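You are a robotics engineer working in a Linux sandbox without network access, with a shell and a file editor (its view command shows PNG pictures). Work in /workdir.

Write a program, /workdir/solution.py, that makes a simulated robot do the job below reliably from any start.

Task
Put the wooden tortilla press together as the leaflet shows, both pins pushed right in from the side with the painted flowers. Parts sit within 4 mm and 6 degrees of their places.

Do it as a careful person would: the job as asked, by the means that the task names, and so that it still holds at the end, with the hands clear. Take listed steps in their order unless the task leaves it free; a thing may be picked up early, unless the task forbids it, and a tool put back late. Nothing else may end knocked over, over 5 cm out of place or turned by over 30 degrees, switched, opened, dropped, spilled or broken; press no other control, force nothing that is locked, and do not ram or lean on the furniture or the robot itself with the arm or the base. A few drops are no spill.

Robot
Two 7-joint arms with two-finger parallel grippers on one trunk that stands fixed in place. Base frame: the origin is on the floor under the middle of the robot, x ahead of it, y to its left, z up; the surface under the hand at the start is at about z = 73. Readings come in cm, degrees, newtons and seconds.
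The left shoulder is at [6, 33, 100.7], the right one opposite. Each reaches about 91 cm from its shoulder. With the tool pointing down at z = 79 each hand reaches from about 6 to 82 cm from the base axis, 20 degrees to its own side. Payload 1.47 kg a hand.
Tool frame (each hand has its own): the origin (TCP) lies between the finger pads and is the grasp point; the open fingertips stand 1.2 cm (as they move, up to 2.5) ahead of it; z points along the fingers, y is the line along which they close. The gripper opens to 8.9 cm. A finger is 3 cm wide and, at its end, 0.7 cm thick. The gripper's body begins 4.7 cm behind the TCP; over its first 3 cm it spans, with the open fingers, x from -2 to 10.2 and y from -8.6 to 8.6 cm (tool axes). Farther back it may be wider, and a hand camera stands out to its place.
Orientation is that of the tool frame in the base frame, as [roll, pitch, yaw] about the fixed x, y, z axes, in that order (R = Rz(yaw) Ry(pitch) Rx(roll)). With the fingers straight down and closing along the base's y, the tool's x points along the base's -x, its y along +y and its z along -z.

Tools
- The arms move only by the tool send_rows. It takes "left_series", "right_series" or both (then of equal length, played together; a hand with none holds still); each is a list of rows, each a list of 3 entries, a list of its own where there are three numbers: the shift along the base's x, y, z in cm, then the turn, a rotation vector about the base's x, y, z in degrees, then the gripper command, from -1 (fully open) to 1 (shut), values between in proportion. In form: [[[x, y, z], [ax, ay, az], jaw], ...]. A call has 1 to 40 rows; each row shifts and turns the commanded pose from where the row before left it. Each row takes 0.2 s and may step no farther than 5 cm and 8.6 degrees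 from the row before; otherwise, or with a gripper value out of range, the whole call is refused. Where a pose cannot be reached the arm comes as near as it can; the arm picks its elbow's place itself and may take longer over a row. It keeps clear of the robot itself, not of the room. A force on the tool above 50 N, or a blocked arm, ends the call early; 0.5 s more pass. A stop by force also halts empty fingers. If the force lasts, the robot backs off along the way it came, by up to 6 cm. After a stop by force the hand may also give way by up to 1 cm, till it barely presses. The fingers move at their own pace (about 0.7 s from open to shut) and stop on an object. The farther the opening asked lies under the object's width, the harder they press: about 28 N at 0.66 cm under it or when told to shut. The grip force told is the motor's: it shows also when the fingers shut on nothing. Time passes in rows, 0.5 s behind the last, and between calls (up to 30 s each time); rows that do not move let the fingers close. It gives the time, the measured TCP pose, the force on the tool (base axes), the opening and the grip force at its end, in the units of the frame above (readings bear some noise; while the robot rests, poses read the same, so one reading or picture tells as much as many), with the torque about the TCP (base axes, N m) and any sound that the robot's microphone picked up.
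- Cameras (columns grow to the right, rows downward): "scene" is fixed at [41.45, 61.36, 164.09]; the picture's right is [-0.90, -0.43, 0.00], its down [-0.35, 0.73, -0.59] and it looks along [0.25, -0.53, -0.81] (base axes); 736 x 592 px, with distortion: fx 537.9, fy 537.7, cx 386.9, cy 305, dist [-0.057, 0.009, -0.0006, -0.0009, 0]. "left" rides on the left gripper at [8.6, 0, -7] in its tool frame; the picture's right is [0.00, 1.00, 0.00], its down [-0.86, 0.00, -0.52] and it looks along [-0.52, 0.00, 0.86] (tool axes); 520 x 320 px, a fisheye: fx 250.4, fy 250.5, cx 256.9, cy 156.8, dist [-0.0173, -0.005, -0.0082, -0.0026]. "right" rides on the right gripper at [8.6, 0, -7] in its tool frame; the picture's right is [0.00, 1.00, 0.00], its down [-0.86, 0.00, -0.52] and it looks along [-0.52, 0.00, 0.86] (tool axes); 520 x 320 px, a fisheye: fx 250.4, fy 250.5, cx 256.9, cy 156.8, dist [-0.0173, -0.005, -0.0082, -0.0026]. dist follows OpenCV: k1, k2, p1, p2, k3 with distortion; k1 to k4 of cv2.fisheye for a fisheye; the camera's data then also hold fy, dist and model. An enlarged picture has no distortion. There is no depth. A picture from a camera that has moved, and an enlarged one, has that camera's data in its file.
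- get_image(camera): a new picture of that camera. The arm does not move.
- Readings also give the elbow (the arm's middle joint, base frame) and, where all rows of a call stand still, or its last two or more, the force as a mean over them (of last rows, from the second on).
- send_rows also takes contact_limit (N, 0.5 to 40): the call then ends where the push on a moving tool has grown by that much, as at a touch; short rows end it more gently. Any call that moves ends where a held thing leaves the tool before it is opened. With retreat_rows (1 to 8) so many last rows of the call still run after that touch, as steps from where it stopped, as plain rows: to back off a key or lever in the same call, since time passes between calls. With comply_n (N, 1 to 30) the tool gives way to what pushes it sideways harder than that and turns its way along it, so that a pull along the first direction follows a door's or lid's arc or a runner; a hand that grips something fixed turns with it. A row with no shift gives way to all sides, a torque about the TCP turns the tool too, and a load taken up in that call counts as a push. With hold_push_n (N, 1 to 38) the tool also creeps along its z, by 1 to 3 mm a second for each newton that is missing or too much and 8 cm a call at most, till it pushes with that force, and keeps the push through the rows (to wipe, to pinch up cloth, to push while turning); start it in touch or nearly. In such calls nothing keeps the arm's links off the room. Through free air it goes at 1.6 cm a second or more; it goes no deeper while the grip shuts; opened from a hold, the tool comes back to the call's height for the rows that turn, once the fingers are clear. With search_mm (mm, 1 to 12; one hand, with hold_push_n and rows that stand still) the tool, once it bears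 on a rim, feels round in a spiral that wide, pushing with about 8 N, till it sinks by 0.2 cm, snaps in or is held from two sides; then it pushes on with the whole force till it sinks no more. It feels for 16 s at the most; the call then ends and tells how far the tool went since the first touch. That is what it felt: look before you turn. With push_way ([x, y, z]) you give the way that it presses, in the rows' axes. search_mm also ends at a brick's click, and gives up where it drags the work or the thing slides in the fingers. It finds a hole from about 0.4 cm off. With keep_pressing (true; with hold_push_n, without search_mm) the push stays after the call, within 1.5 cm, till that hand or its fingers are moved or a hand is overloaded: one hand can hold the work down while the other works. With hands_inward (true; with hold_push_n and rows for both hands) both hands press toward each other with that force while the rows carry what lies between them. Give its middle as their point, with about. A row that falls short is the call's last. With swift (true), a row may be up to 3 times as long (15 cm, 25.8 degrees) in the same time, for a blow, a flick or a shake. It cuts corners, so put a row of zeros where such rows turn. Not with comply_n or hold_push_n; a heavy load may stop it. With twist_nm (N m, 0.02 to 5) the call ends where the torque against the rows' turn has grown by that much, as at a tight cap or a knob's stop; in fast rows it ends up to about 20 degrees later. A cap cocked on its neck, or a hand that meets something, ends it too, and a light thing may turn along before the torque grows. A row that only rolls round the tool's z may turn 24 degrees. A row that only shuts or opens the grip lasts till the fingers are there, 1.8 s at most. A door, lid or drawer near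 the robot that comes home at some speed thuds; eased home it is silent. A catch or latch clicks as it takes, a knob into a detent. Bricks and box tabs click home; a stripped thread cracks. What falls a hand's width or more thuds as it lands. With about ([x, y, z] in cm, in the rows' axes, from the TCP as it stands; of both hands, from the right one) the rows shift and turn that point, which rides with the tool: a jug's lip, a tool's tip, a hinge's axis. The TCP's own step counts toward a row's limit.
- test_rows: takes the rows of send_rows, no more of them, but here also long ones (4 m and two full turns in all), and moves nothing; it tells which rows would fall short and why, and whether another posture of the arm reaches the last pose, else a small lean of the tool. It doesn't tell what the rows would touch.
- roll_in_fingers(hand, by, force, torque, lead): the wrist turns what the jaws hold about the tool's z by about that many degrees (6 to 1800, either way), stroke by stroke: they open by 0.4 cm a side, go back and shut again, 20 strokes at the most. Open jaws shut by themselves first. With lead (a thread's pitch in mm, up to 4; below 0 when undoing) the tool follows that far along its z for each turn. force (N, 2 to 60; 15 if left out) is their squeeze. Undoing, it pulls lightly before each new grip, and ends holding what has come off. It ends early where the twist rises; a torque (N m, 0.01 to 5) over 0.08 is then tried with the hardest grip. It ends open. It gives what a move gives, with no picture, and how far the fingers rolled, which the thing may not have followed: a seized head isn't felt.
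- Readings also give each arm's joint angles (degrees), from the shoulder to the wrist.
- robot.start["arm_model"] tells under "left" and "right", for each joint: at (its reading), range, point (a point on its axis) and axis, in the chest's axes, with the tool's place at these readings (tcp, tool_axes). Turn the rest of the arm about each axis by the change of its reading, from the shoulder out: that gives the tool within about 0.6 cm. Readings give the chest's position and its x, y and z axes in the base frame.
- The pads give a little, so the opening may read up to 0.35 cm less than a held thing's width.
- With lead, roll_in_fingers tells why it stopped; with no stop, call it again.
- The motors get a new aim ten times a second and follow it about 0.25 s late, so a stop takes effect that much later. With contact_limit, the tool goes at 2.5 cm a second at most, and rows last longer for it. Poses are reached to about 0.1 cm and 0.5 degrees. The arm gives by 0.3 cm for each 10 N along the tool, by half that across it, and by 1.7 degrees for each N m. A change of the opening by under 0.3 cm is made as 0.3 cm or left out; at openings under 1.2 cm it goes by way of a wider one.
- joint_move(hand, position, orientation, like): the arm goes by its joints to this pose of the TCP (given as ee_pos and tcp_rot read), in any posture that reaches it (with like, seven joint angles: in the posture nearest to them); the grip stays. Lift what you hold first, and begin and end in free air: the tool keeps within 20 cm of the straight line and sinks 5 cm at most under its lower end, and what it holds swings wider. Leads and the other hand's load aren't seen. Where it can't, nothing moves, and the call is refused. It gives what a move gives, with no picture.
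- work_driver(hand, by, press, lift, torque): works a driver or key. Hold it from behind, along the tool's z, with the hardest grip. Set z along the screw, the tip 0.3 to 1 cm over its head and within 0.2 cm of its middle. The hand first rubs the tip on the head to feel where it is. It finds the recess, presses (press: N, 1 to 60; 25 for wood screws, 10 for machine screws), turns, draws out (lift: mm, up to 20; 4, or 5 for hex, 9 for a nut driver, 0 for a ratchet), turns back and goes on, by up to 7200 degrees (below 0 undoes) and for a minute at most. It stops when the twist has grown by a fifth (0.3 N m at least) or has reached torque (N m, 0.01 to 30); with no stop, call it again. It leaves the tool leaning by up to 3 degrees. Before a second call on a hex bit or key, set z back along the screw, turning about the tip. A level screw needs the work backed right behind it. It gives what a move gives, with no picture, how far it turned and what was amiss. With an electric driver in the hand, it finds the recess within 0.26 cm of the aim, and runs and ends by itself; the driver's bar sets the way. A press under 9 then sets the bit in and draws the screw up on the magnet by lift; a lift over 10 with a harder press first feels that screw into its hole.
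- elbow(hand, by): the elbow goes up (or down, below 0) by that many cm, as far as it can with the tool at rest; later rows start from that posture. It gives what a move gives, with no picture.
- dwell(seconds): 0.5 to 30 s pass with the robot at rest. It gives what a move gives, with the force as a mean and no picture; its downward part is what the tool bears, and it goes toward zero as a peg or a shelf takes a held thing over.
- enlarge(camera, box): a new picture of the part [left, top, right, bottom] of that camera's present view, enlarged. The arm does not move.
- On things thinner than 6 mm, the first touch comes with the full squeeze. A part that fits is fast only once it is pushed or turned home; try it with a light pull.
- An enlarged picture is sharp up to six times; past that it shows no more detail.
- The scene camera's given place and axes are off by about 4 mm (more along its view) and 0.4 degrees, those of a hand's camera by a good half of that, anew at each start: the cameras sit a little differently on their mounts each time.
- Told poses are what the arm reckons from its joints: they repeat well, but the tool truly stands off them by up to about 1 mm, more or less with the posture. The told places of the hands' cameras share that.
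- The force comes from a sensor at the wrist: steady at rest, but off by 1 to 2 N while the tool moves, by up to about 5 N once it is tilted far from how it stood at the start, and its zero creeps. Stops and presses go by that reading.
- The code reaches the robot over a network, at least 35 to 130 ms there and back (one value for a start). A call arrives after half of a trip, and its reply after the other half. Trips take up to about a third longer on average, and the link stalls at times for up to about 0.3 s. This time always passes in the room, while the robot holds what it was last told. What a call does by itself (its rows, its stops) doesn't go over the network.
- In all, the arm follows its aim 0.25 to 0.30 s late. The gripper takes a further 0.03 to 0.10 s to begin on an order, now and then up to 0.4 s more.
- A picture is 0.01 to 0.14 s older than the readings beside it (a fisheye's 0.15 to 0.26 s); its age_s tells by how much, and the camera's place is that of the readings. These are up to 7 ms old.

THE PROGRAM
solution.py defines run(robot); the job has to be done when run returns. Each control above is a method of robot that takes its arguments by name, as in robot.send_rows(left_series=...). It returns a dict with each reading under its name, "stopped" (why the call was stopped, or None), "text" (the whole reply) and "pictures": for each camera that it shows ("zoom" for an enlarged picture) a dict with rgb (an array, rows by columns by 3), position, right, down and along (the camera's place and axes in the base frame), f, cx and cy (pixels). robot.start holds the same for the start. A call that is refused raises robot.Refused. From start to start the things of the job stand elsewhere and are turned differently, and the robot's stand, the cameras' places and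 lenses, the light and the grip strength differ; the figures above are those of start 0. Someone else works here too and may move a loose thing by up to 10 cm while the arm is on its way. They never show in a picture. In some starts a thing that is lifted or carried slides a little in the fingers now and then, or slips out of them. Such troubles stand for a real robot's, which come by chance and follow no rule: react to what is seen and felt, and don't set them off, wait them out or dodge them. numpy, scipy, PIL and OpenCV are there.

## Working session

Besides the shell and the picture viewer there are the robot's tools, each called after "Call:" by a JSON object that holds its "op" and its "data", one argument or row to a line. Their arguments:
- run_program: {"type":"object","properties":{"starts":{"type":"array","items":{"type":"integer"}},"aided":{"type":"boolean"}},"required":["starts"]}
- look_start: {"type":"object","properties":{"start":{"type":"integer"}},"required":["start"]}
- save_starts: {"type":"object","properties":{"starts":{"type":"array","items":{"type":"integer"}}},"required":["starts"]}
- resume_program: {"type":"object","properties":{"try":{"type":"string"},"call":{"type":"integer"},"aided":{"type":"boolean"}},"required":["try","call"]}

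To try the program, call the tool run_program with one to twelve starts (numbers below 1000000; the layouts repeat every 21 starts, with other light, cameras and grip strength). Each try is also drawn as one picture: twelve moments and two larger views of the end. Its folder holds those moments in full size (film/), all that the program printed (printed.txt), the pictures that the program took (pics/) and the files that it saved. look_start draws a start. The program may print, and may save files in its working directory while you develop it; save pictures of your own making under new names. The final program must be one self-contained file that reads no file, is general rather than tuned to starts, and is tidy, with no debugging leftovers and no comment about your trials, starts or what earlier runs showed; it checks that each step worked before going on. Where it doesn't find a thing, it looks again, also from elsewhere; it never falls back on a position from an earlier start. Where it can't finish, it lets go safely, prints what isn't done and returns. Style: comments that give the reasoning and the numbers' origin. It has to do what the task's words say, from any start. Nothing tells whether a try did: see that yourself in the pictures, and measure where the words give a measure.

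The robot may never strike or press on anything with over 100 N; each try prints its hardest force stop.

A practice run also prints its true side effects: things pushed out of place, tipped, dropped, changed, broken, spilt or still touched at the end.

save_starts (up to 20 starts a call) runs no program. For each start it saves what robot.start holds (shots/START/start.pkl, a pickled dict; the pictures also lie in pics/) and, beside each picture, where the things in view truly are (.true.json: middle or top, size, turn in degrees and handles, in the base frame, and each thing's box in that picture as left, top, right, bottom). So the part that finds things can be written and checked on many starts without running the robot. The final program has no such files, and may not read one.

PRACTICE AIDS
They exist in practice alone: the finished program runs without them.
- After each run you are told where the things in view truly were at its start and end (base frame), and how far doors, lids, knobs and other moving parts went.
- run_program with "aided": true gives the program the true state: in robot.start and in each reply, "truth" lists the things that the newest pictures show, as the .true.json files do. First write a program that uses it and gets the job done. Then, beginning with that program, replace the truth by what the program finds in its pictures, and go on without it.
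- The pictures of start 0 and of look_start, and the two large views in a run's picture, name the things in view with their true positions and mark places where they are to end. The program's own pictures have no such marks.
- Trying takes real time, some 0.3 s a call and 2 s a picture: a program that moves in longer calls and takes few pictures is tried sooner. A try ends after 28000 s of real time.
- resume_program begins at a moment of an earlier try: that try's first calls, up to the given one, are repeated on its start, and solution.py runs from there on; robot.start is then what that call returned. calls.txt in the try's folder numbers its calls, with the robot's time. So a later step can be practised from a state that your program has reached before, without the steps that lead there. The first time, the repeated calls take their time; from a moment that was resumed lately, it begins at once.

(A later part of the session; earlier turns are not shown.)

```bash
cd /workdir && cat dev/src/65_plan.py
```

```text
# --------------------------------------------------------------------------
# Choosing the hand and the grasp, with stopovers where no one grasp will do
# --------------------------------------------------------------------------

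HOVER = 7.0               # the hand looks from this far above its grasp
REGRASP = 2.5             # what a stopover costs, on the scale of Arm.strain
MAX_TILT = 55
# Places (x, y) from the base: on the table and the board before it, and on the base itself.
STOPOVERS = [(x, -31) for x in (-24, -12, 0, 12, 24)] + [(-26, -9), (-20, -14.5), (-6, -14.5), (8, -14.5), (0, 0)]
OUT_OF_THE_WAY = [(x, y) for x in (-38, -27, 27, 38) for y in (-25, -31)]


class Move:
    """One hand takes a part and puts it somewhere: into the press, if step is set.
    Entry is how the hand comes in; with no width, it only drags the part."""

    def __init__(self, cost, part, arm, entry, to, step):
        self.cost, self.part, self.arm, self.entry, self.to, self.step = cost, part, arm, entry, to, step
        self.origin, self.grasp = part.T, entry.squared
        self.grips = [inv(self.grasp.T)]       # the part in the tool frame as taken, and as last seen to have slid


class Planner:
    def __init__(self, bench):
        self.bench, self.arms = bench, bench.rig.arms

    def next_move(self, step):
        """The first move towards doing the step; it may be one that clears the way."""
        bench = self.bench
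        goals = [bench.press @ step.goal @ twin for twin in step.kind.twins]
        parts = [part for part in bench.loose_parts() if part.kind is step.kind]
        approach = [(step.kind.shape, bench.press @ shifted(step.goal, -back * step.way))
                    for back in (0, step.stroke + 2)]
        blocking = [part for part in bench.loose_parts() if min(clearances(part.shape, part.T, approach)) < 0.6]
        if len(blocking) == 1 and blocking[0] in parts:
            parts, blocking = blocking, []
        if blocking:
            move = self.clearing(blocking)
        elif step.kind is LEVER_KIND and abs(parts[0].T[2, 1]) > 0.7:
            # It lies on its side. Let go 52 degrees over, it falls on: it would balance at 41.
            tipped = [turned(X, roll) for roll in (38, -38, 142, -142)]
            move = self.cheapest(parts, [shifted(T, 0.7 * Z) for T in self.resting(parts[0], STOPOVERS, tipped)], None)
        else:
            # Perhaps a neighbour leaves no room for the hand.
            near = [apply(T, step.kind.shape.middle) for T in goals[:1] + [part.T for part in parts]]
            others = [other for other in bench.loose_parts() if other not in parts and other.shape.distances(
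                apply(inv(other.T), near), 15).min() < 15]
            move = self.cheapest(parts, goals, step) or self.clearing(
                other for other in others if self.cheapest(parts, goals, step, other))
        for part in blocking or parts:
            move = move or self.dragging(part)
        if move is None:
            bench.changed = True
            raise Trouble(f"there is no way to take the {step.kind.name}")
        return move

    def clearing(self, parts):
        """A move that takes the first of the parts that can be taken out of the way."""
        moves = (self.cheapest([part], self.resting(part, OUT_OF_THE_WAY + STOPOVERS[:5]), None) for part in parts)
        return next(filter(None, moves), None)

    def dragging(self, part):
        """Where no grasp is left, the shut fingers press on the part and draw it to where there is one."""
        bench, bodies = self.bench, self.bench.floors() + self.bench.things(part)
        skin, middle = apply(part.T, part.shape.skin), apply(part.T, part.kind.body.middle)
        top = np.r_[middle[:2], skin[np.linalg.norm((skin - middle)[:, :2], axis=1) < 1, 2].max()]
        presses = []
        for yaw, lean in itertools.product(range(0, 360, 45), (0, 15, 30, 45)):
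            tool = tool_pose(0 * Z, yaw, -lean * Y)
            corners = apply(tool, hand_shape(0).corners)
            tips = corners[corners[:, 2] < corners[:, 2].min() + 0.2].mean(0)
            presses.append(Grasp(inv(part.T) @ shifted(tool, top - tips), 0))
        moves, enough = [], min(clearances(part.shape, shifted(part.T, 0.3 * Z), bodies)) - 0.25
        for angle in range(0, 360, 15):
            stops = (shifted(part.T, apply(turned(Z, angle), length * X)) for length in range(1, 10))
            free = list(itertools.takewhile(
                lambda T: min(clearances(part.shape, shifted(T, 0.3 * Z), bodies)) > enough, stops))
            for stop in free[2::3]:
                cost, k = self.best_hold(part, [part.T, stop], presses)
                if cost < np.inf:
                    # If it can't be taken there either, nearer to the robot is better.
                    cost += min(self.best_hold(part, [stop], part.kind.grasps)[0], 10) + (stop - part.T)[0, 3] / 5
                    moves.append(Move(cost, part, self.arms[k // len(presses)], presses[k % len(presses)], stop, None))
        return min(moves, key=lambda move: move.cost, default=None)

    def best_hold(self, part, stops, grasps):
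        """The cost and the index of the best arm and grasp that will do at all the stops."""
        cost = sum(self.effort(part, stop, grasps) for stop in stops)
        for k in np.argsort(cost)[:np.isfinite(cost).sum()]:
            crowding = sum(self.crowding(part, stop, grasps[k % len(grasps)]) for stop in stops)
            if crowding < np.inf:
                return cost[k] + crowding, k
        return np.inf, None

    def cheapest(self, parts, goals, step, ignored=None):
        best = None
        for stopovers in ([], STOPOVERS):
            for part in parts:
                limit = best.cost if best else np.inf
                if limit > REGRASP * (1 + bool(stopovers)):
                    best = self.search(part, part.kind.grasps, goals, stopovers, step, ignored, limit) or best
        for part in parts:
            awkward = [] if best else self.awkward_grasps(part, ignored)
            if awkward:
                best = self.search(part, part.kind.grasps + awkward, goals, STOPOVERS, step, ignored, np.inf)
        return best

    def awkward_grasps(self, part, ignored):
        """The best of the grasps that are left for a part that lies far out or hard by
        something. It will turn between the closing pads if they come in askew."""
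        grasps = [grasp.askew(roll, yaw) for grasp in part.kind.all_grasps if (part.T @ grasp.T)[2, 2] < -0.4
                  for roll in (0, -11, 11, -22, 22) for yaw in (0, -16, 16, -32, 32)]
        cost = self.effort(part, part.T, grasps).reshape(2, -1).min(0) if grasps else []
        possible = (grasps[k] for k in np.argsort(cost)[:np.isfinite(cost).sum()])
        return list(itertools.islice((grasp for grasp in possible if grasp.bites(part.shape)
                                      and self.crowding(part, part.T, grasp, None, ignored) < np.inf), 20))

    def cost_as_held(self, move, stop, step=None):
        """The cost of bringing the part to a stop as it sits in the fingers now."""
        grasp = Grasp(inv(move.arm.grip), move.grasp.width)
        cost = self.effort(move.part, stop, [grasp])[self.arms.index(move.arm)]
        return cost + self.crowding(move.part, stop, grasp, step) if cost < np.inf else cost

    def place_to_leave(self, move):
        """The best place near by for a part that can't go where it was to go."""
        stops = [move.origin] + self.resting(move.part, STOPOVERS + OUT_OF_THE_WAY)
        costs = [self.cost_as_held(move, stop) + np.dot(gap(stop, move.part.T), (1 / 20, 1 / 90)) for stop in stops]
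        return stops[np.argmin(costs)] if min(costs) < np.inf else None

    def resting(self, part, places, rests=None):
        """The poses in which the part could be left at these places."""
        bench, shape, found = self.bench, part.shape, []
        things = bench.things(part)
        for place, rest, yaw in itertools.product(places, rests or part.kind.rests, range(0, 360, 30)):
            T = bench.site @ pose((*place, 0), Z * yaw) @ rest @ pose(-shape.middle)
            corners = apply(T, shape.corners)
            levels = bench.level(corners + 1.5 * unit(corners - apply(T, shape.middle)))
            T = shifted(T, (levels[0] - corners[:, 2].min()) * Z)
            if np.ptp(levels) < 0.1 and not rest[2, 3] and min(clearances(shape, T, things)) > 2.4:
                found.append(T)
        return found

    def effort(self, part, stop, grasps):
        """The cost of holding the part at a stop, for each arm and grasp, neighbours aside."""
        tools = stop @ np.array([grasp.T for grasp in grasps])
        tilt = np.degrees(np.arccos(-tools[:, 2, 2].clip(-1, 1)))
        lowest = (stop[2] @ np.array([grasp.outline for grasp in grasps])).min(1)
        usable = np.flatnonzero((tilt < MAX_TILT) & (lowest > self.bench.level([apply(stop, part.shape.middle)]) + 0.2))
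        cost, tools = np.full((2, len(grasps)), np.inf), tools[usable]
        for k, arm in enumerate(self.arms if len(usable) else ()):
            strain = np.maximum(arm.strain(tools), arm.strain(pose(HOVER * Z) @ tools))
            cost[k, usable] = strain + (tilt[usable] / 40) ** 2 + [grasps[i].cost / 2 for i in usable]
        return cost.ravel()

    def crowding(self, part, stop, grasp, step=None, ignored=None):
        """The cost of the neighbours along the hand's way in and out; infinite if it would touch."""
        bench, hand, tool = self.bench, hand_shape(grasp.width + SLACK), stop @ grasp.T
        way = [raised(tool, height) for height in np.arange(0, HOVER + 1, 2.4)]
        if step:
            way += [shifted(tool, bench.press[:3, :3] @ step.way * -back) for back in (2, 5, step.stroke + 2)]
        if min(clearances(hand, tool, bench.floors())) < 0.2:
            return np.inf
        room, things = 2.0, bench.things(part, ignored)
        for T in way:
            room = min(room, *clearances(hand, T, things))
            if room < 0.35:
                return np.inf
        return 0.3 / room - 0.15

    def search(self, part, grasps, goals, stopovers, step, ignored, limit):
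        """The first move of the cheapest chain, if that costs less than the limit.
        Neighbours are slow to check, so only the best chain's are, till it holds."""
        stops = [part.T] + goals + self.resting(part, stopovers)
        at = [grasps] + [[grasp.squared for grasp in grasps]] * (len(stops) - 1)
        last = np.isin(np.arange(len(stops)), 1 + np.arange(len(goals)))
        cost = np.array([self.effort(part, stop, held) for stop, held in zip(stops, at)])
        cost[last] += np.tile([grasp.squared.fitting if step else 0 for grasp in grasps], 2)
        checked = set()
        while len(checked) < 1500:
            remaining = np.where(last, 0, np.inf)
            for _ in range(3 if stopovers else 1):
                arriving = cost + remaining[:, None]
                leaving = cost + arriving.min(0) + REGRASP
                remaining = np.where(last, 0, leaving.min(1))
            if remaining[0] >= limit:
                break
            chain, stop = [], 0
            while not last[stop]:
                hold = leaving[stop].argmin()
                chain.append((stop, hold))
                stop = arriving[:, hold].argmin()
                chain.append((stop, hold))
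            if checked.issuperset(chain):
                stop, hold = chain[1]
                return Move(remaining[0], part, self.arms[hold // len(grasps)], grasps[hold % len(grasps)],
                            stops[stop], step if last[stop] else None)
            for stop, hold in set(chain) - checked:
                both = hold % len(grasps) + np.array([0, len(grasps)])
                cost[stop, both] += self.crowding(part, stops[stop], at[stop][both[0]], step if last[stop] else None, ignored)
                checked.update((stop, k) for k in both)
        return None
```

```bash
cd /workdir && cat dev/src/70_job.py
```

```text
# --------------------------------------------------------------------------
# The job
# --------------------------------------------------------------------------

PUSHES = (8, 8, 11, 14)   # N, try by try
GENTLE = 4.5              # N; pushed sideways with 5.5 N or more, the loose base slides away
MOST_MOVES = 50           # eight parts, a few stopovers, and room for mishaps
MOST_SURVEYS = 4          # in a row, before a part counts as gone


class Job:
    def __init__(self, robot):
        self.rig = Rig(robot)
        self.bench = Bench(self.rig)
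        self.planner = Planner(self.bench)

    def work(self):
        """Takes the steps in their order. After any trouble it frees the hand and goes on."""
        bench, move, surveys = self.bench, None, 0
        for left in range(MOST_MOVES, -3, -1):
            try:
                if move:
                    self.free_hand(move)
                    bench.park(move.arm)
                    move = None
                step = next(iter(bench.open_steps()), None)
                if left <= 0 or surveys > MOST_SURVEYS or not step:
                    for arm in self.rig.arms:
                        bench.park(arm)
                    if step or self.inspect():
                        return
                elif bench.changed or all(part.kind is not step.kind for part in bench.loose_parts()):
                    surveys += 1
                    bench.survey()
                else:
                    move = self.planner.next_move(step)
                    surveys = 0
                    self.carry_out(move)
                    move = None
            except (Trouble, self.rig.robot.Refused) as trouble:
                print(f"Trying again: {trouble}.")

    def carry_out(self, move):
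        if not self.approach(move):
            return
        if not move.entry.width:
            return self.drag(move)
        self.pick(move)
        if move.step:
            self.install(move)
        else:
            self.put_down(move, move.to)

    def inspect(self):
        """With the hands away, sees from both sides that all is still in its place."""
        bench = self.bench
        outline = np.vstack([apply(part.T, part.shape.corners) for part in bench.parts])
        views = [self.rig.zoom(arm, outline) for arm in self.rig.arms]
        base = loose(BASE, bench.press, (0.4, 0.4, 0.1), (0.1, 0.1, 1.5))
        fit(views, [base], bench.things(), 0.5, [view.wobble for view in views])
        bench.move_press(base.T)
        return bench.confirm(views, bench.parts)

    # ---- taking and leaving

    def approach(self, move):
        """Brings the hand over the part, and tells whether a closer look bears the plan out."""
        bench, arm, part, entry = self.bench, move.arm, move.part, move.entry
        bench.park(self.rig.other(arm))
        bench.travel(arm, raised(part.T @ entry.T, HOVER), entry.width + SLACK)
        self.look_closely(move)
        planned, move.origin = move.origin, part.T
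        return gap(planned @ entry.T, part.T @ entry.T)[0] < 0.6

    def look_closely(self, move):
        bench, arm, part = self.bench, move.arm, move.part
        views = [self.rig.look(arm.name), self.rig.look("scene")]
        if not bench.confirm(views, bench.loose_parts()):
            raise Trouble("a part has been moved")
        if bench.settle(part):
            estimate = refit(views[:1], part.shape, part.T, bench.screens(part), (0.3, 0.3, 0.08), (1, 1, 5))
        else:
            length = np.eye(3)[np.ptp(part.shape.corners, axis=0).argmax()]
            rolled = [part.T @ turned(length, roll) for roll in (0, -8, 8, -16, 16)]
            views.append(self.side_view(move))
            estimates = fits(views, part.shape, rolled, bench.screens(part), 0.4, [view.wobble for view in views[1:]])
            # The survey had more views, so it takes a clearly better fit to overrule it.
            estimate = max(estimates, key=lambda estimate: estimate.support - gap(estimate.T, part.T)[1] / 150)
        if estimate.support < SEEN_WELL:
            bench.lose(part)
            raise Trouble(f"the {part.kind.name} isn't where it was")
        part.T = estimate.T
        bench.settle(part)

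    def pick(self, move):
        bench, arm, part = self.bench, move.arm, move.part
        tool = part.T @ move.entry.T
        arm.go(raised(tool, HOVER - 1))
        arm.go(tool, contact_limit=TOUCH)
        if gap(arm.T, tool)[0] < 0.4:
            arm.fingers(0)
        # Gripped askew, a part may square itself only as it comes off the table.
        if not self.holds(move, move.entry.width - move.grasp.width + 0.8):
            arm.failures.append(tool)
            self.let_go(move)
            bench.lose(part)
            raise Trouble(f"the fingers didn't get hold of the {part.kind.name}")
        arm.load, arm.grip = part, move.grips[0]
        for step in bench.open_steps():
            if step.kind is part.kind and step.begun(inv(bench.press) @ part.T):
                # It sticks in the press, and comes out the way it went in.
                tool = shifted(tool, (bench.press @ step.goal - part.T)[:3, 3]
                               - (step.stroke + 1) * bench.press[:3, :3] @ step.way)
                if arm.go(tool, 0.5, contact_limit=PUSHES[-1]):
                    self.let_go(move)
                    raise Trouble(f"the {step.text} is stuck")
        arm.go(shifted(tool, (HOVER - 3) * Z))
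        self.see_load(move)

    def drag(self, move):
        arm, tool = move.arm, move.part.T @ move.entry.T
        arm.failures.append(tool)         # if it has to be done again, then in another way
        arm.go(shifted(tool, 2 * Z), opening=0)
        if arm.go(shifted(tool, -1 * Z), 0.25, contact_limit=4):
            arm.go(shifted(arm.T, (move.to - move.part.T)[:3, 3] * [1, 1, 0]), 0.5,
                   hold_push_n=TOUCH, push_way=[0, 0, -1])
        arm.go(shifted(arm.T, HOVER * Z))
        self.bench.lose(move.part)

    def holds(self, move, over=0.25):
        # The pads give by up to 0.35 cm.
        return -0.38 < move.arm.opening - move.grasp.width < over

    def side_view(self, move):
        """The part as the parked hand sees it, with 3 cm of its surroundings."""
        corners = apply(move.part.T, move.part.shape.corners)
        return self.rig.zoom(self.rig.other(move.arm), np.vstack([corners + 3 * axis for axis in (X, -X, Y, -Y, Z, -Z)]))

    def see_load(self, move, views=None):
        """Fits the held part as it was last seen, and if that won't do, as it may have slid."""
        arm, part = move.arm, move.part
        if not self.holds(move):
            raise Trouble(f"the {part.kind.name} has slipped out")
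        tool, others, pads = arm.T, self.bench.screens(part), apply(arm.T, 1.2 * Z)
        unsure = []
        if views is None:
            views = [self.rig.look(arm.name), self.side_view(move)]
            unsure = [views[1].wobble]
        droop = unit(tool[:3, 1] * (np.cross(apply(part.T, part.shape.middle) - pads, -Z) @ tool[:3, 1]))

        def fitted(guess, slide, turn):
            # The pads centre and square the part; it can only slide and turn between them.
            held = Estimate(guess, (slide, 0.12, slide), (0.4, turn, 0.4), apply(inv(guess), pads), tool[:3, :3], part.shape)
            for wobble in unsure:
                wobble.move(-wobble.x)
            fit(views, [held], others, 0.3, unsure)
            return held

        def merit(held):
            # An outline speaks for a pose by as much as it fits better than a false one.
            return (held.support - 0.3) * held.seen

        best = unmoved = fitted(tool @ move.grips[-1], 0.15, 0.7)
        to_beat = merit(unmoved) + 0.07 * unmoved.seen + 0.5
        for angle, slide, start in itertools.product((0, 6, 14, 25), (0, 0.5, 1.0, 1.5, 2.0, 2.5, 3.0, -0.5), move.grips):
            if best.support > 0.85:
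                break
            held = fitted(pose(pads - slide * Z, angle * droop) @ pose(-pads) @ tool @ start, 0.3, 3)
            if merit(held) > to_beat:
                best, to_beat = held, merit(held) + 0.01 * held.seen
            if slide < 0 and best.support > 0.7:
                break
        if best.support < SEEN_FAIRLY:
            raise Trouble(f"the {part.kind.name} isn't to be seen in the fingers")
        arm.grip = inv(tool) @ best.T
        if best is not unmoved:
            move.grips[1:] = [arm.grip]
        return best

    def put_down(self, move, place):
        arm = move.arm
        self.bench.travel(arm, shifted(place @ inv(arm.grip), 3.5 * Z))
        self.see_load(move)
        arm.go(shifted(place @ inv(arm.grip), 2.5 * Z))
        arm.go(shifted(place @ inv(arm.grip), -2 * Z), step=0.25, contact_limit=4)
        if not self.holds(move):
            raise Trouble(f"the {move.part.kind.name} has slipped out")
        self.let_go(move)
        move.part.T = place
        if not self.bench.settle(move.part):
            self.bench.lose(move.part)

    def let_go(self, move, back=0 * Z):
        arm = move.arm
        if arm.load:
            arm.load.T, arm.load = arm.T @ arm.grip, None
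        arm.fingers(max(move.grasp.width + SLACK, min(arm.opening + 0.6, FULL_OPENING)))
        clear = shifted(arm.T, back)
        arm.follow(glide(arm.T, clear, 1) + glide(clear, raised(clear, HOVER), 1.5))

    def free_hand(self, move):
        """Leaves the hand empty after a move that has failed."""
        bench, arm, part = self.bench, move.arm, move.part
        if not arm.load:
            return
        if arm.opening > 0.5:
            try:
                self.see_load(move)
                place = self.planner.place_to_leave(move)
                if place is not None:
                    return self.put_down(move, place)
            except Trouble:
                pass
        if arm.opening > 0.5:
            # However it hangs, there is room for it where it came from.
            tool = move.origin @ move.entry.T
            arm.failures.append(tool)
            bench.travel(arm, shifted(tool, HOVER * Z))
            arm.go(tool, contact_limit=4)
            self.let_go(move)
        arm.load = None
        bench.lose(part)

    # ---- putting into the press

    def measure(self, move):
        """Fits the part and the press in the same close-ups, from above and from the side:
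        their distance then owes nothing to how the cameras or the arms really stand.
        Gives the part's estimate and those of the parts at its hinge."""
        bench, rig, arm, part, step = self.bench, self.rig, move.arm, move.part, move.step
        hinge = apply(bench.press @ step.goal, list(itertools.product((-3, 3), (-4, 4), (-step.goal[2, 3], 2))))
        skin = apply(part.T, part.shape.skin)
        near = skin[np.linalg.norm(part.shape.skin, axis=1) < (5 if part.shape.radius > 10 else 10)]
        side = rig.zoom(rig.other(arm), np.vstack([hinge, skin, apply(bench.press, BASE.corners)]))
        views = [rig.look(arm.name), rig.zoom(arm, np.vstack([hinge, near])),
                 side, rig.zoom(rig.other(arm), np.vstack([hinge, near]))]
        views[-1].wobble = side.wobble
        # The base can slide and turn on the board, but not rise or tip.
        bench.move_press(pose([*bench.press[:2, 3], bench.site[2, 3]], Z * heading(bench.press[:3, 0])))
        base = loose(BASE, bench.press, (0.4, 0.4, 0.12), (0.15, 0.15, 1.5))
        others = {other: Estimate(other.T, 0.05, 0.6, shape=other.shape, carrier=base) for other in bench.hinge(step)}
        fit(views, [base, *others.values()], bench.things(*others), 0.5, [side.wobble])
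        if base.support < 0.25:
            bench.changed = True
            raise Trouble("the base has been moved")
        bench.move_press(base.T)
        estimate = self.see_load(move, views) if arm.load else refit(views, part.shape, part.T, bench.screens(part), 0.3, 3)
        fit(views, [estimate, base, *others.values()], bench.things(part, *others), 0.1, [side.wobble])
        bench.move_press(base.T)
        if arm.load:
            arm.grip = inv(arm.T) @ estimate.T
        return estimate, others

    def install(self, move):
        bench, arm, step, part = self.bench, move.arm, move.step, move.part
        place, play = inv(bench.press) @ move.to, np.zeros(3)

        def way():
            return bench.press[:3, :3] @ step.way

        def tool(back, aside=0 * Z):
            return bench.press @ shifted(place, play + aside - back * step.way) @ inv(arm.grip)

        def line_up():
            for left in (3, 2, 1, 0):
                _, others = self.measure(move)
                if step.kind not in (SHORT, TALL):
                    offsets = [bench.press[:3, :3].T @ (seen.T - other.T)[:3, 3] for other, seen in others.items()]
                    play[:2] = np.mean(offsets, 0)[:2]
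                if self.planner.cost_as_held(move, bench.press @ place, step) == np.inf:
                    raise Trouble(f"the {step.text} has shifted too far in the fingers")
                back, entry = tool(step.stroke + 2), tool(step.stroke + 0.6)
                miss = ((entry - arm.T) @ arm.grip @ np.r_[step.tip, 1])[:3]
                if not left or (np.linalg.norm(np.cross(way(), miss)) < 0.06 and gap(arm.T, entry)[0] < 0.3):
                    return
                # Back and forth in one call: the joints then stick the same way as in the push.
                arm.follow(glide(arm.T, back, 1.5, 4) + glide(back, entry, 0.5) + [entry], contact_limit=TOUCH)

        def left():
            return (tool(0) - arm.T)[:3, 3] @ way()

        def shake_in(back, push):
            # A chamfer locks on a rim by friction; 7 mm of advance in small circles shake it past.
            arm.follow([tool(back - 0.022 * k, apply(turned(step.way, 45 * k), 0.03 * min(k, 32 - k, 4) * X))
                        for k in range(33)], contact_limit=push)

        def feed_pin(push):
            # Only the short shakes are firm, at each of its three holes, so the base can't be shoved far.
            free, load = arm.force, 0
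            for _ in range(4):
                arm.go(tool(-0.3), 0.3, contact_limit=GENTLE - load)
                if left() > 0.45:
                    shake_in(left(), push)
                load = max((free - arm.force) @ way(), 0)
                if left() < 0.45 or load > GENTLE - 1.5:
                    return

        bench.travel(arm, shifted(tool(step.stroke + 2), (3 + 2 * step.way[2]) * Z))
        for push in PUSHES:
            line_up()
            if step.kind is PIN_KIND:
                feed_pin(push)
            else:
                if step.kind in (SHORT, TALL):
                    shake_in(step.stroke + 0.2, push)
                arm.go(tool(-0.2), 0.3, contact_limit=push)
            if not self.holds(move):
                raise Trouble(f"the {step.text} has slipped out")
            if left() < 0.45:
                break
            arm.go(shifted(arm.T, (left() - step.stroke - 1.5) * way()), 0.5)
        else:
            arm.failures.append(tool(0))
            raise Trouble(f"the {step.text} doesn't go in")
        self.let_go(move, -way() * [1, 1, 0])
        part.T = bench.press @ place
        self.check_place(move, place)

    def check_place(self, move, place):
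        """Sees that the part sits in its place with the fingers gone, and pushes it home if need be."""
        bench, part, step = self.bench, move.part, move.step
        for pushes_left in (2, 1, 0):
            estimate, _ = self.measure(move)
            if estimate.support < SEEN_FAIRLY:
                bench.lose(part)
                raise Trouble(f"the {step.text} isn't to be seen in its place")
            part.T, goal = estimate.T, bench.press @ place
            if (step.off(inv(bench.press) @ part.T) < 0.6 * ALLOWED).all():
                part.T, part.step = goal, step
                return
            if not pushes_left or step.kind not in (SHORT, TALL, PIN_KIND):
                raise Trouble(f"the {step.text} doesn't sit in its place")
            self.push_home(move, goal)

    def push_home(self, move, goal):
        """Pushes on the part's end with the fingers shut."""
        arm, part, way = move.arm, move.part, self.bench.press[:3, :3] @ move.step.way
        ready = goal @ move.grasp.T
        while min(clearances(hand_shape(0), ready, [(part.shape, part.T), (part.shape, goal)])) < 0.5:
            ready = shifted(ready, -0.2 * way)
        over = shifted(ready, HOVER * Z)
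        arm.follow(glide(arm.T, over, 1.5) + [over] * 3, 0)
        arm.go(ready, contact_limit=TOUCH)
        arm.go(shifted(ready, (gap(part.T, goal)[0] + 1) * way), 0.2, contact_limit=PUSHES[2])
        arm.follow(glide(arm.T, ready, 1) + glide(ready, over, 1.5))
        part.T = goal


def run(robot):
    job = Job(robot)
    job.work()
    undone = [step.text for step in job.bench.open_steps()]
    print("Not done: " + ", ".join(undone) + "." if undone else "The press is together.")
```

```bash
cd /workdir && cat dev/build.py && cat dev/dbg.py && cat dev/x_drop.py && cat dev/sumry.py | head -60
```

```text
#!/usr/bin/env python3
# build.py [extra files...] : concatenates src/*.py (+ experiment files) into solution.py
import glob,sys
open('/workdir/solution.py','w').write(''.join(open(f).read() for f in sorted(glob.glob('/workdir/dev/src/*.py'))+sys.argv[1:]))


# ======================= DEV ONLY =======================
import pickle, time, traceback
np.set_printoptions(precision=2,suppress=True,linewidth=200)
LOG=open('log.txt','w'); NPIC=[0]
def log(*a): print(*a,file=LOG,flush=True)
def draw(view,bodies,hide,scale=1):
    im=cv2.resize(view.picture['rgb'][:,:,::-1],None,fx=scale,fy=scale,interpolation=cv2.INTER_CUBIC)
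    for shape,T in bodies:
        if len(shape.points):
            e=Edges(view,loose(shape,T,1,1),hide,0.05)
            if not e.count: continue
            good=((np.abs(e.misses()[0])<np.hypot(0.05*e.scale,.9)[:,None])*e.weight).max(1)>.15
            for u,g in zip(e.pixels,good): cv2.circle(im,(int((u[0]+.5)*scale),int((u[1]+.5)*scale)),0,(0,255,0) if g else (255,0,255),-1)
    return im
def sheet(views,bodies,name):
    ims=[draw(v,bodies,bodies) for v in views]; h=max(i.shape[0] for i in ims)
    NPIC[0]+=1; f=f'd{NPIC[0]:03d}_{name}.jpg'
    cv2.imwrite(f,np.hstack([np.pad(i,((0,h-i.shape[0]),(0,0),(0,0))) for i in ims]),[1,93]); return f
def p6(T): return np.r_[T[:3,3],rotvec(T)]
class Spy:
    def __init__(s,r): s.r=r; s.start=r.start; s.Refused=r.Refused; s.n=0; s.pics=[]; CUR['spy']=s; s.truth=list(r.start.get('truth') or [])
    def __getattr__(s,name):
        def call(**k):
            s.n+=1; r=getattr(s.r,name)(**k)
            if r.get('truth'):
                new=r['truth']; s.truth=new+[t for t in s.truth if all(np.linalg.norm(np.subtract(t['centre'],u['centre']))>.01 for u in new)][:12]
            if name in('get_image','enlarge'):
                for key,p in r['pictures'].items():
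                    s.pics.append({**{a:b for a,b in p.items() if a!='rgb'},'key':key}); p['idx']=len(s.pics)-1
            if name not in('get_image','enlarge','test_rows'):
                h=k.get('hand') or ('left' if 'left_series' in k else 'right'); rows=k.get(h+'_series',[])
                o={a:b for a,b in k.items() if 'series' not in a}
                extra=[l for l in r['text'].split('\n') if not l.startswith(('left_','right_','time','chest','left joints','right joints'))]
                log(f"   #{s.n} t{r['time']:.0f} {name} {h[0]} n{len(rows)} {o} at",np.array(r[h+'_ee_pos']),'F',np.array(r[h+'_ft_force']),'M',np.array(r[h+'_moment']),'w',r[h+'_gripper_width'],'J',np.array(r[h+'_joint angles']).round().astype(int),'STOP' if r['stopped'] else '',' | '.join(extra)[:300])
            elif name=='test_rows' and 'fall short' in r['text']: log('   test_rows:',r['text'][:300])
            return r
        return call
def wrap_method(cls,name,after=None,before=None):
    f=getattr(cls,name)
    def g(self,*a,**k):
        if before: before(self,*a,**k)
        r=f(self,*a,**k)
        if after: after(self,r,*a,**k)
        return r
    setattr(cls,name,g)
CUR={}; FITS=[]
_fit=fit
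def fit(views,targets,*a,**k):
    _fit(views,targets,*a,**k); FITS.append([views,targets]); del FITS[:-400]
    if len(FITS)>1: FITS[-2][0]=None
def last_fit(p):
    return next((e for _,ts in FITS[::-1] for e in ts if e.shape is p.shape and gap(e.T,p.T,p.shape.middle)[0]<.7),Estimate(SAME,0,0))
def after_plan(self,m,step):
    CUR['move']=m
    log(f"== {step.text}: {m.part.kind.name} {m.arm.name} cost {m.cost-REGRASP:.1f} w{m.entry.width}{'' if m.entry is m.grasp else ' ASKEW'} from",m.part.T[:3,3],'to',m.to[:3,3],'final' if m.step else 'stopover','tilt %.0f'%angle_between((m.part.T@m.entry.T)[:3,2],-Z))
wrap_method(Planner,'next_move',after_plan)
def off6(b,step,T):
    D=inv(b.press@step.goal)@T
    return p6(D@(turned(Z,180) if D[0,0]<0 else SAME))
def terr(b,part,T):
    c=apply(T,part.shape.middle); n=part.kind.name.split()[0]
    return next((c-t['centre'] for t in b.rig.robot.truth if n in t['name'] and np.linalg.norm(c-t['centre'])<2.5),'?')
def after_measure(self,r,m):
    held,others=r; views=FITS[-1][0]; base=FITS[-1][1][1]; b=self.bench; arm,step,part=m.arm,m.step,m.part
    f=sheet(views,b.screens(part,*others)+[(e.shape,e.T) for e in (held,*others.values())],'meas')
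    log(f"  meas {f[:4]} sup {held.support:.2f}/{held.seen:.0f} base {base.support:.2f}",*(['slip',p6(arm.grip@m.grasp.T)] if arm.load else ['free']),'off',off6(b,step,held.T),'err',terr(b,part,held.T),*[f'{off6(b,p.step,e.T)[:3]}{e.support:.1f}' for p,e in others.items()])
def after_understand(self,r,views):
    log('== survey',self.surveys,'base',self.press[:3,3],'%.1f'%heading(self.press[:3,0]),sheet(views[-1:],self.screens(),'surv'))
    for p in self.parts:
        if p.step is None: log('  ',p.kind.name,*(['LOST'] if p.T is None else [apply(p.T,p.shape.middle),'tilt %.0f'%angle_between(p.T[:3,2],Z),'sup %.2f'%last_fit(p).support,'err',terr(self,p,p.T)]))
wrap_method(Bench,'understand',after_understand)
_print=print
def print(*a,**k):
    _print(*a,**k)
    if 'file' not in k: log('!!',*a)
wrap_method(Job,'measure',after_measure)
wrap_method(Job,'pick',lambda self,r,m: log('  picked slip',p6(m.arm.grip@m.grasp.T)))
wrap_method(Bench,'confirm',lambda self,r,views,parts: log('  confirm',sheet(views[-2:],self.screens(),'conf'),*[f'{p.kind.name[:2]}:'+('LOST' if p.T is None else '%.2f/%d'%(last_fit(p).support,last_fit(p).seen)) for p in parts]))
SNAPS=[]
def snap(kind,b,m=None,**extra):
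    rig=b.rig; P=b.parts
    SNAPS.append(dict(kind=kind,site=b.site,press=b.press,parts=[(p.T,STEPS.index(p.step) if p.step else None) for p in P],
        cams={n:(c.white,c.mount.x) for n,c in rig.cameras.items()},state={k:v for k,v in rig.state.items() if k not in('pictures','truth')},
        arms=[(P.index(a.load) if a.load else None,a.grip) for a in rig.arms],npic=len(rig.robot.pics),n=rig.robot.n,d=NPIC[0]+1,
        move=m and (P.index(m.part),m.arm.name,m.grasp.T,m.grasp.width,m.to,STEPS.index(m.step) if m.step else None,m.origin),**extra))
def snap_truth(*a,**k): SNAPS[-1]['truth']=CUR['spy'].truth
wrap_method(Job,'measure',snap_truth,lambda self,m: snap('measure',self.bench,m))
wrap_method(Bench,'understand',lambda self,r,v:log('  mounts',*[c.mount.x for c in self.rig.cameras.values()]),lambda self,views: snap('survey',self,views=[(v.picture['idx'],v.state) for v in views],truth=CUR['spy'].truth))
wrap_method(Rig,'view',lambda self,r,*a: setattr(r,'state',{k:v for k,v in self.state.items() if k not in('pictures','truth')}))
def before_load(self,m,views=None):
    if views is None: snap('load',self.bench,m,grips=list(m.grips))
def after_load(self,r,m,views=None):
    if views is None:
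        snap_truth(); log('  load',sheet(FITS[-1][0],self.bench.screens(),'load'),'sup %.2f/%d'%(r.support,r.seen),p6(m.arm.grip@m.grasp.T),'err',terr(self.bench,m.part,r.T))
wrap_method(Job,'see_load',after_load,before_load)
def after_close(self,r,m):
    snap_truth(); p=m.part
    log('  close',p.T[:3,3],'up',p.T[2,:3],'sup %.2f'%last_fit(p).support,'moved',p6(inv(m.origin)@p.T),'err',terr(self.bench,p,p.T))
wrap_method(Job,'look_closely',after_close,lambda self,m: snap('close',self.bench,m))
_run=run
def run(robot):
    t0=time.process_time()
    try: _run(Spy(robot))
    except Exception as e:
        log(traceback.format_exc()); print('EXC',repr(e)[:150])
    pickle.dump((SNAPS,CUR['spy'].pics,{k:v for k,v in robot.start.items() if k!='pictures'},{n:{a:b for a,b in p.items() if a!='rgb'} for n,p in robot.start['pictures'].items()}),open('snaps.pkl','wb'))
    log('cpu',time.process_time()-t0)

# ======================= DEV ONLY: deliberate drops =======================
_travel=Bench.travel; DROP={}
P_DROP=dict(short=0.35,tall=0.5,plate=0.5,lever=0.6,pin=0.5)
def travel(self,arm,goal,opening=None):
    if not DROP: DROP['rng']=np.random.default_rng(int(abs(self.rig.robot.start['left_ee_pos'][0])*1000)+SEED); DROP['done']=set()
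    rng=DROP['rng']; part=arm.load
    if part and id(part) not in DROP['done']:
        DROP['done'].add(id(part))
        if rng.random()<P_DROP[part.kind.name.split()[0]]:
            poses=next(self.routes(arm,goal),None)
            if poses:
                k=rng.integers(len(poses)//4,len(poses)); T=arm.pulled_in(shifted(poses[k],rng.uniform(-1,1,3)*[5,5,0]+2*Z))
                try: _travel(self,arm,T)
                except Trouble: pass
                arm.fingers(min(arm.opening+1.5,8)); arm.follow([arm.T]*4); arm.fingers(0)
                log('== DELIBERATE DROP',part.kind.name,arm.T[:3,3])
    return _travel(self,arm,goal,opening)
Bench.travel=travel
SEED=1
# sumry.py runs... : one line per move
import sys,re
for d in sys.argv[1:]:
    L=open(d+'/log.txt').read().split('\n'); print('#####',d); cur=None
    def flush():
        if cur: print(cur['h'],'| m%d'%cur['m'],'sup %.2f'%cur['sup'],'b%.2f'%cur['b'],'F%.0f'%cur['F'],'c%d'%cur['c'],cur['slip'],cur['free'],*cur['x'])
    for l in L:
        if l.startswith('== '):
            flush()
            m=re.match(r'== (.*?): (\w+).* (left|right) cost (\S+) (w\S+) .* (final|stopover) tilt (\d+)',l)
            cur=dict(h=f'{m[1][:11]:11s} {m[2][:2]} {m[3][0]} {m[4]:>4s} {m[5]} {m[6][0]} {m[7]:>2s}' if m else l[:12],m=0,sup=1,b=1,F=0,c=0,slip='',free='',x=[])
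        elif not cur: continue
        elif l.startswith('!!') and 'together' not in l: cur['x'].append(l[:70])
        elif 'meas d' in l or 'picked slip' in l:
            m=re.search(r'sup (\S+)/\d+ base (\S+)',l)
            if m: cur['m']+=1; cur['sup']=min(cur['sup'],float(m[1])); cur['b']=min(cur['b'],float(m[2]))
            m=re.search(r'slip \[(.*?)\]',l)
            if m:
                v=[float(x) for x in m[1].split()]
                if max(map(abs,v[:3]))>.35 or max(map(abs,v[3:]))>2.5: cur['slip']+=('P' if 'picked' in l else 'S')+'(%.1f,%.1f,%.0f)'%(v[0],v[2],v[4])
            m=re.search(r'free off \[(.*?)\]',l)
            if m:
                v=[float(x) for x in m[1].split()]; cur['free']+=' off%.2f/%.1f'%(sum(x*x for x in v[:3])**.5,sum(x*x for x in v[3:])**.5)
        elif 'send_rows' in l:
            v=[float(x) for x in re.search(r' F \[(.*?)\]',l)[1].split()]; cur['F']=max(cur['F'],sum(x*x for x in v)**.5); cur['c']+='STOP' in l
    flush()
```

```bash
cd /workdir && cp -r dev/src dev/src_v7 && python3 dev/build.py && python3 -c "import ast;ast.parse(open('solution.py').read())" && tail -8 solution.py
```

```text
        part.T = goal


def run(robot):
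    job = Job(robot)
    job.work()
    undone = [step.text for step in job.bench.open_steps()]
    print("Not done: " + ", ".join(undone) + "." if undone else "The press is together.")
```

Call:
{"op": "run_program", "data": {
  "starts": [1000,1001,1002]
}}

```text
start 1000: the program ran to its end; ended at 668 s after 446 calls; force stops 0; side effects: none; picture: runs/025_start1000/film.png
truly, at the start (base frame, cm): short post middle [67.7, -25.2, 77.6], turned -90.0 degrees; short post middle [63.2, -41.8, 77.6], turned -12.0 degrees; tall post middle [69.0, -40.5, 79.0], turned 8.0 degrees; tall post middle [78.2, -15.2, 79.0], turned 169.0 degrees; wooden press plate middle [66.6, 30.3, 76.3], turned -57.0 degrees; wooden press lever middle [42.3, -4.0, 74.8], turned 65.0 degrees; press pin middle [54.1, -25.3, 75.6], turned -90.0 degrees; press pin middle [54.1, -32.3, 75.6], turned -90.0 degrees; wooden press base middle [65.7, -5.2, 75.6], turned -90.0 degrees; press board middle [63.7, -5.2, 74.3], turned -90.0 degrees
truly, at the end (base frame, cm): short post middle [68.2, 6.1, 78.5], turned 90.0 degrees; short post middle [63.2, 6.1, 78.5], turned -90.0 degrees; tall post middle [63.1, -16.5, 79.9], turned 90.0 degrees; tall post middle [68.3, -16.5, 79.9], turned -90.0 degrees; wooden press plate middle [65.8, -2.9, 79.7], turned -90.0 degrees; wooden press lever middle [65.7, -3.1, 83.4], turned -89.0 degrees; press pin middle [65.2, 6.0, 80.6], turned -90.0 degrees; press pin middle [65.1, -16.5, 83.3], turned -90.0 degrees; coconut bar middle [39.0, 64.1, 73.9], turned -175.0 degrees; pink gift box right inner wall middle [42.0, 71.8, 73.1], turned to 0.0 degrees (shut 90.0, open 0.0); milk fudge middle [53.0, 65.1, 73.9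], turned 176.0 degrees; pink gift box right outer wall middle [42.0, 77.4, 73.1], turned to -0.0 degrees (shut 90.0, open 0.0)
truly, parts that move: pink gift box right inner wall turns from 90 (shut) to 0 (open) degrees: 0 at the start, 0 to 0 on the way, 0 at the end; pink gift box right wall top turns from 90 (shut) to 0 (open) degrees: 0 at the start, 0 to 0 on the way, 0 at the end; pink gift box right front ear turns from 90 (shut) to 0 (open) degrees: -0 at the start, -0 to -0 on the way, -0 at the end; pink gift box right outer wall turns from 90 (shut) to 0 (open) degrees: -0 at the start, -0 to -0 on the way, -0 at the end; pink gift box right lid wing turns from 90 (shut) to 0 (open) degrees: 0 at the start, 0 to 0 on the way, 0 at the end; pink gift box right back ear turns from 90 (shut) to 0 (open) degrees: 0 at the start, 0 to 0 on the way, 0 at the end
Trying again: the tall post has slipped out.
Trying again: the right arm stopped on its way: stopped in row 23 (right hand): the held thing left the tool; the commanded pose is now the measured one.
The press is together.

start 1001: the program ran to its end; ended at 461 s after 312 calls; force stops 0; side effects: none; picture: runs/025_start1001/film.png
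truly, at the start (base frame, cm): short post middle [64.2, -19.2, 77.6], turned -74.0 degrees; short post middle [65.2, -30.8, 77.6], turned -58.0 degrees; tall post middle [71.6, -37.0, 79.0], turned -179.0 degrees; tall post middle [77.4, -17.4, 79.0], turned -66.0 degrees; wooden press plate middle [66.8, 31.1, 76.3], turned -121.0 degrees; wooden press lever middle [38.1, -7.4, 74.3], turned 79.0 degrees; press pin middle [54.1, -20.3, 75.6], turned -90.0 degrees; press pin middle [54.1, -27.3, 75.6], turned -90.0 degrees; wooden press base middle [65.7, -0.2, 75.6], turned -90.0 degrees; press board middle [63.7, -0.2, 74.3], turned -90.0 degrees
truly, at the end (base frame, cm): short post middle [68.2, 11.1, 78.5], turned -90.0 degrees; short post middle [63.2, 11.1, 78.5], turned 90.0 degrees; tall post middle [68.3, -11.5, 79.9], turned -90.0 degrees; tall post middle [63.2, -11.5, 79.9], turned -90.0 degrees; wooden press plate middle [65.8, 2.0, 79.7], turned -90.0 degrees; wooden press lever middle [65.8, 1.9, 83.4], turned -89.0 degrees; press pin middle [65.1, 11.0, 80.6], turned -90.0 degrees; press pin middle [65.2, -11.5, 83.3], turned -90.0 degrees; coconut bar middle [39.0, 69.1, 73.9], turned -175.0 degrees; milk fudge middle [53.0, 70.1, 73.9], turned 176.0 degrees
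truly, parts that move: pink gift box right inner wall turns from 90 (shut) to 0 (open) degrees: 0 at the start, 0 to 0 on the way, 0 at the end; pink gift box right wall top turns from 90 (shut) to 0 (open) degrees: 0 at the start, 0 to 0 on the way, 0 at the end
The press is together.

start 1002: the program ran to its end; ended at 431 s after 296 calls; force stops 0; side effects: none; picture: runs/025_start1002/film.png
truly, at the start (base frame, cm): short post middle [70.9, -28.3, 77.6], turned -162.0 degrees; short post middle [63.9, -40.8, 77.6], turned -97.0 degrees; tall post middle [76.7, -45.9, 79.0], turned -2.0 degrees; tall post middle [79.5, -16.8, 79.0], turned -104.0 degrees; wooden press plate middle [68.8, 22.1, 76.3], turned -104.0 degrees; wooden press lever middle [47.1, -12.4, 75.2], turned 75.0 degrees; press pin middle [54.1, -30.3, 75.6], turned -90.0 degrees; press pin middle [54.1, -37.3, 75.6], turned -90.0 degrees; wooden press base middle [65.7, -10.2, 75.6], turned -90.0 degrees; press board middle [63.7, -10.2, 74.3], turned -90.0 degrees
truly, at the end (base frame, cm): short post middle [63.2, 1.1, 78.5], turned -90.0 degrees; short post middle [68.2, 1.1, 78.5], turned 90.0 degrees; tall post middle [68.3, -21.5, 79.9], turned -90.0 degrees; tall post middle [63.2, -21.5, 79.9], turned 90.0 degrees; wooden press plate middle [65.8, -7.9, 79.7], turned -90.0 degrees; wooden press lever middle [65.8, -8.0, 83.4], turned -89.0 degrees; press pin middle [65.2, -21.5, 83.4], turned -90.0 degrees; press pin middle [65.2, 1.2, 80.6], turned -90.0 degrees; coconut bar middle [39.0, 59.1, 73.9], turned -175.0 degrees; milk fudge middle [53.0, 60.1, 73.9], turned 176.0 degrees; pink gift box right outer wall middle [42.0, 72.4, 73.1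], turned to -0.0 degrees (shut 90.0, open 0.0)
truly, parts that move: pink gift box right lid wing turns from 90 (shut) to 0 (open) degrees: 0 at the start, 0 to 0 on the way, 0 at the end; pink gift box right inner wall turns from 90 (shut) to 0 (open) degrees: 0 at the start, 0 to 0 on the way, 0 at the end; pink gift box right back ear turns from 90 (shut) to 0 (open) degrees: 0 at the start, 0 to 0 on the way, 0 at the end; pink gift box right wall top turns from 90 (shut) to 0 (open) degrees: 0 at the start, 0 to 0 on the way, 0 at the end; pink gift box right front ear turns from 90 (shut) to 0 (open) degrees: -0 at the start, -0 to -0 on the way, -0 at the end; pink gift box right outer wall turns from 90 (shut) to 0 (open) degrees: -0 at the start, -0 to -0 on the way, -0 at the end
The press is together.
```

```bash
cd /workdir && grep -n "^==\|^!!\|LOST" runs/024_start8/log.txt | cut -c1-190 | tail -60
```

```text
21:== survey 1 base [65.66 -0.16 77.33] -89.8 d003_surv.jpg
31:== far short post: short post right cost 2.1 w3.0 from [ 64.53 -21.84  79.83] to [68.13 11.14 80.75] final tilt 20
46:== DELIBERATE DROP short post [ 64.85 -11.76  89.29]
48:!! Trying again: the short post has slipped out.
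73:== survey 2 base [65.69 -0.15 77.33] -89.6 d008_surv.jpg
83:== far short post: short post left cost 1.6 w3.0 from [ 65.07 -11.81  83.23] to [68.11 11.16 80.73] final tilt 20
107:== near short post: short post right cost 14.3 w4.0 ASKEW from [ 89.76 -35.27  73.91] to [ 33.67 -22.42  73.93] stopover tilt 30
126:== near short post: short post right cost 7.3 w3.0 from [ 33.67 -22.42  73.91] to [ 34.71 -12.28  78.93] stopover tilt 40
129:  confirm d019_conf.jpg sh:0.79/32 pl:0.74/110 pi:0.81/17 ta:LOST ta:0.91/16 le:0.93/68 pi:0.86/16
130:!! Trying again: a part has been moved.
154:== survey 3 base [65.65 -0.15 77.33] -89.7 d022_surv.jpg
163:== near short post: short post right cost 7.3 w3.0 from [ 33.67 -22.42  73.91] to [ 34.71 -12.28  78.93] stopover tilt 40
180:== near short post: short post left cost 0.3 w1.8 from [ 34.71 -12.28  78.93] to [63.09 11.13 80.73] final tilt 10
209:== plate: plate left cost 0.2 w3.0 from [72.2  36.64 77.33] to [65.58 10.97 80.7 ] final tilt 0
229:== plate's pin: pin right cost 1.3 w2.3 from [ 51.33 -20.27  75.64] to [62.12 10.96 80.68] final tilt 0
247:== DELIBERATE DROP pin [52.21 -1.56 86.87]
249:!! Trying again: the pin has slipped out.
277:== survey 4 base [65.64 -0.16 77.33] -89.8 d042_surv.jpg
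282:   pin LOST
284:== plate's pin: pin right cost 1.7 w2.3 from [ 51.34 -27.28  75.64] to [62.2  11.13 80.73] final tilt 0
305:== far tall post: tall post right cost 1.8 w1.8 from [77.73 -3.38 82.53] to [ 68.4  -11.48  83.35] final tilt 20
329:== near tall post: tall post right cost 11.1 w3.0 from [ 66.91 -31.05  74.81] to [36.4   2.76 73.92] stopover tilt 0
347:== near tall post: tall post left cost 7.3 w3.0 from [36.4   2.76 73.91] to [51.2  -8.22 82.53] stopover tilt 40
362:!! Trying again: the fingers didn't get hold of the tall post.
386:== survey 5 base [65.65 -0.17 77.33] -89.7 d062_surv.jpg
387:   tall post LOST
411:== survey 6 base [65.7  -0.16 77.33] -89.7 d065_surv.jpg
412:   tall post LOST
436:== survey 7 base [65.66 -0.17 77.33] -89.7 d068_surv.jpg
437:   tall post LOST
461:== survey 8 base [65.69 -0.15 77.33] -89.7 d071_surv.jpg
462:   tall post LOST
487:== survey 9 base [65.68 -0.15 77.33] -89.7 d074_surv.jpg
488:   tall post LOST
492:!! Not done: near tall post, lever, lever's pin.
```

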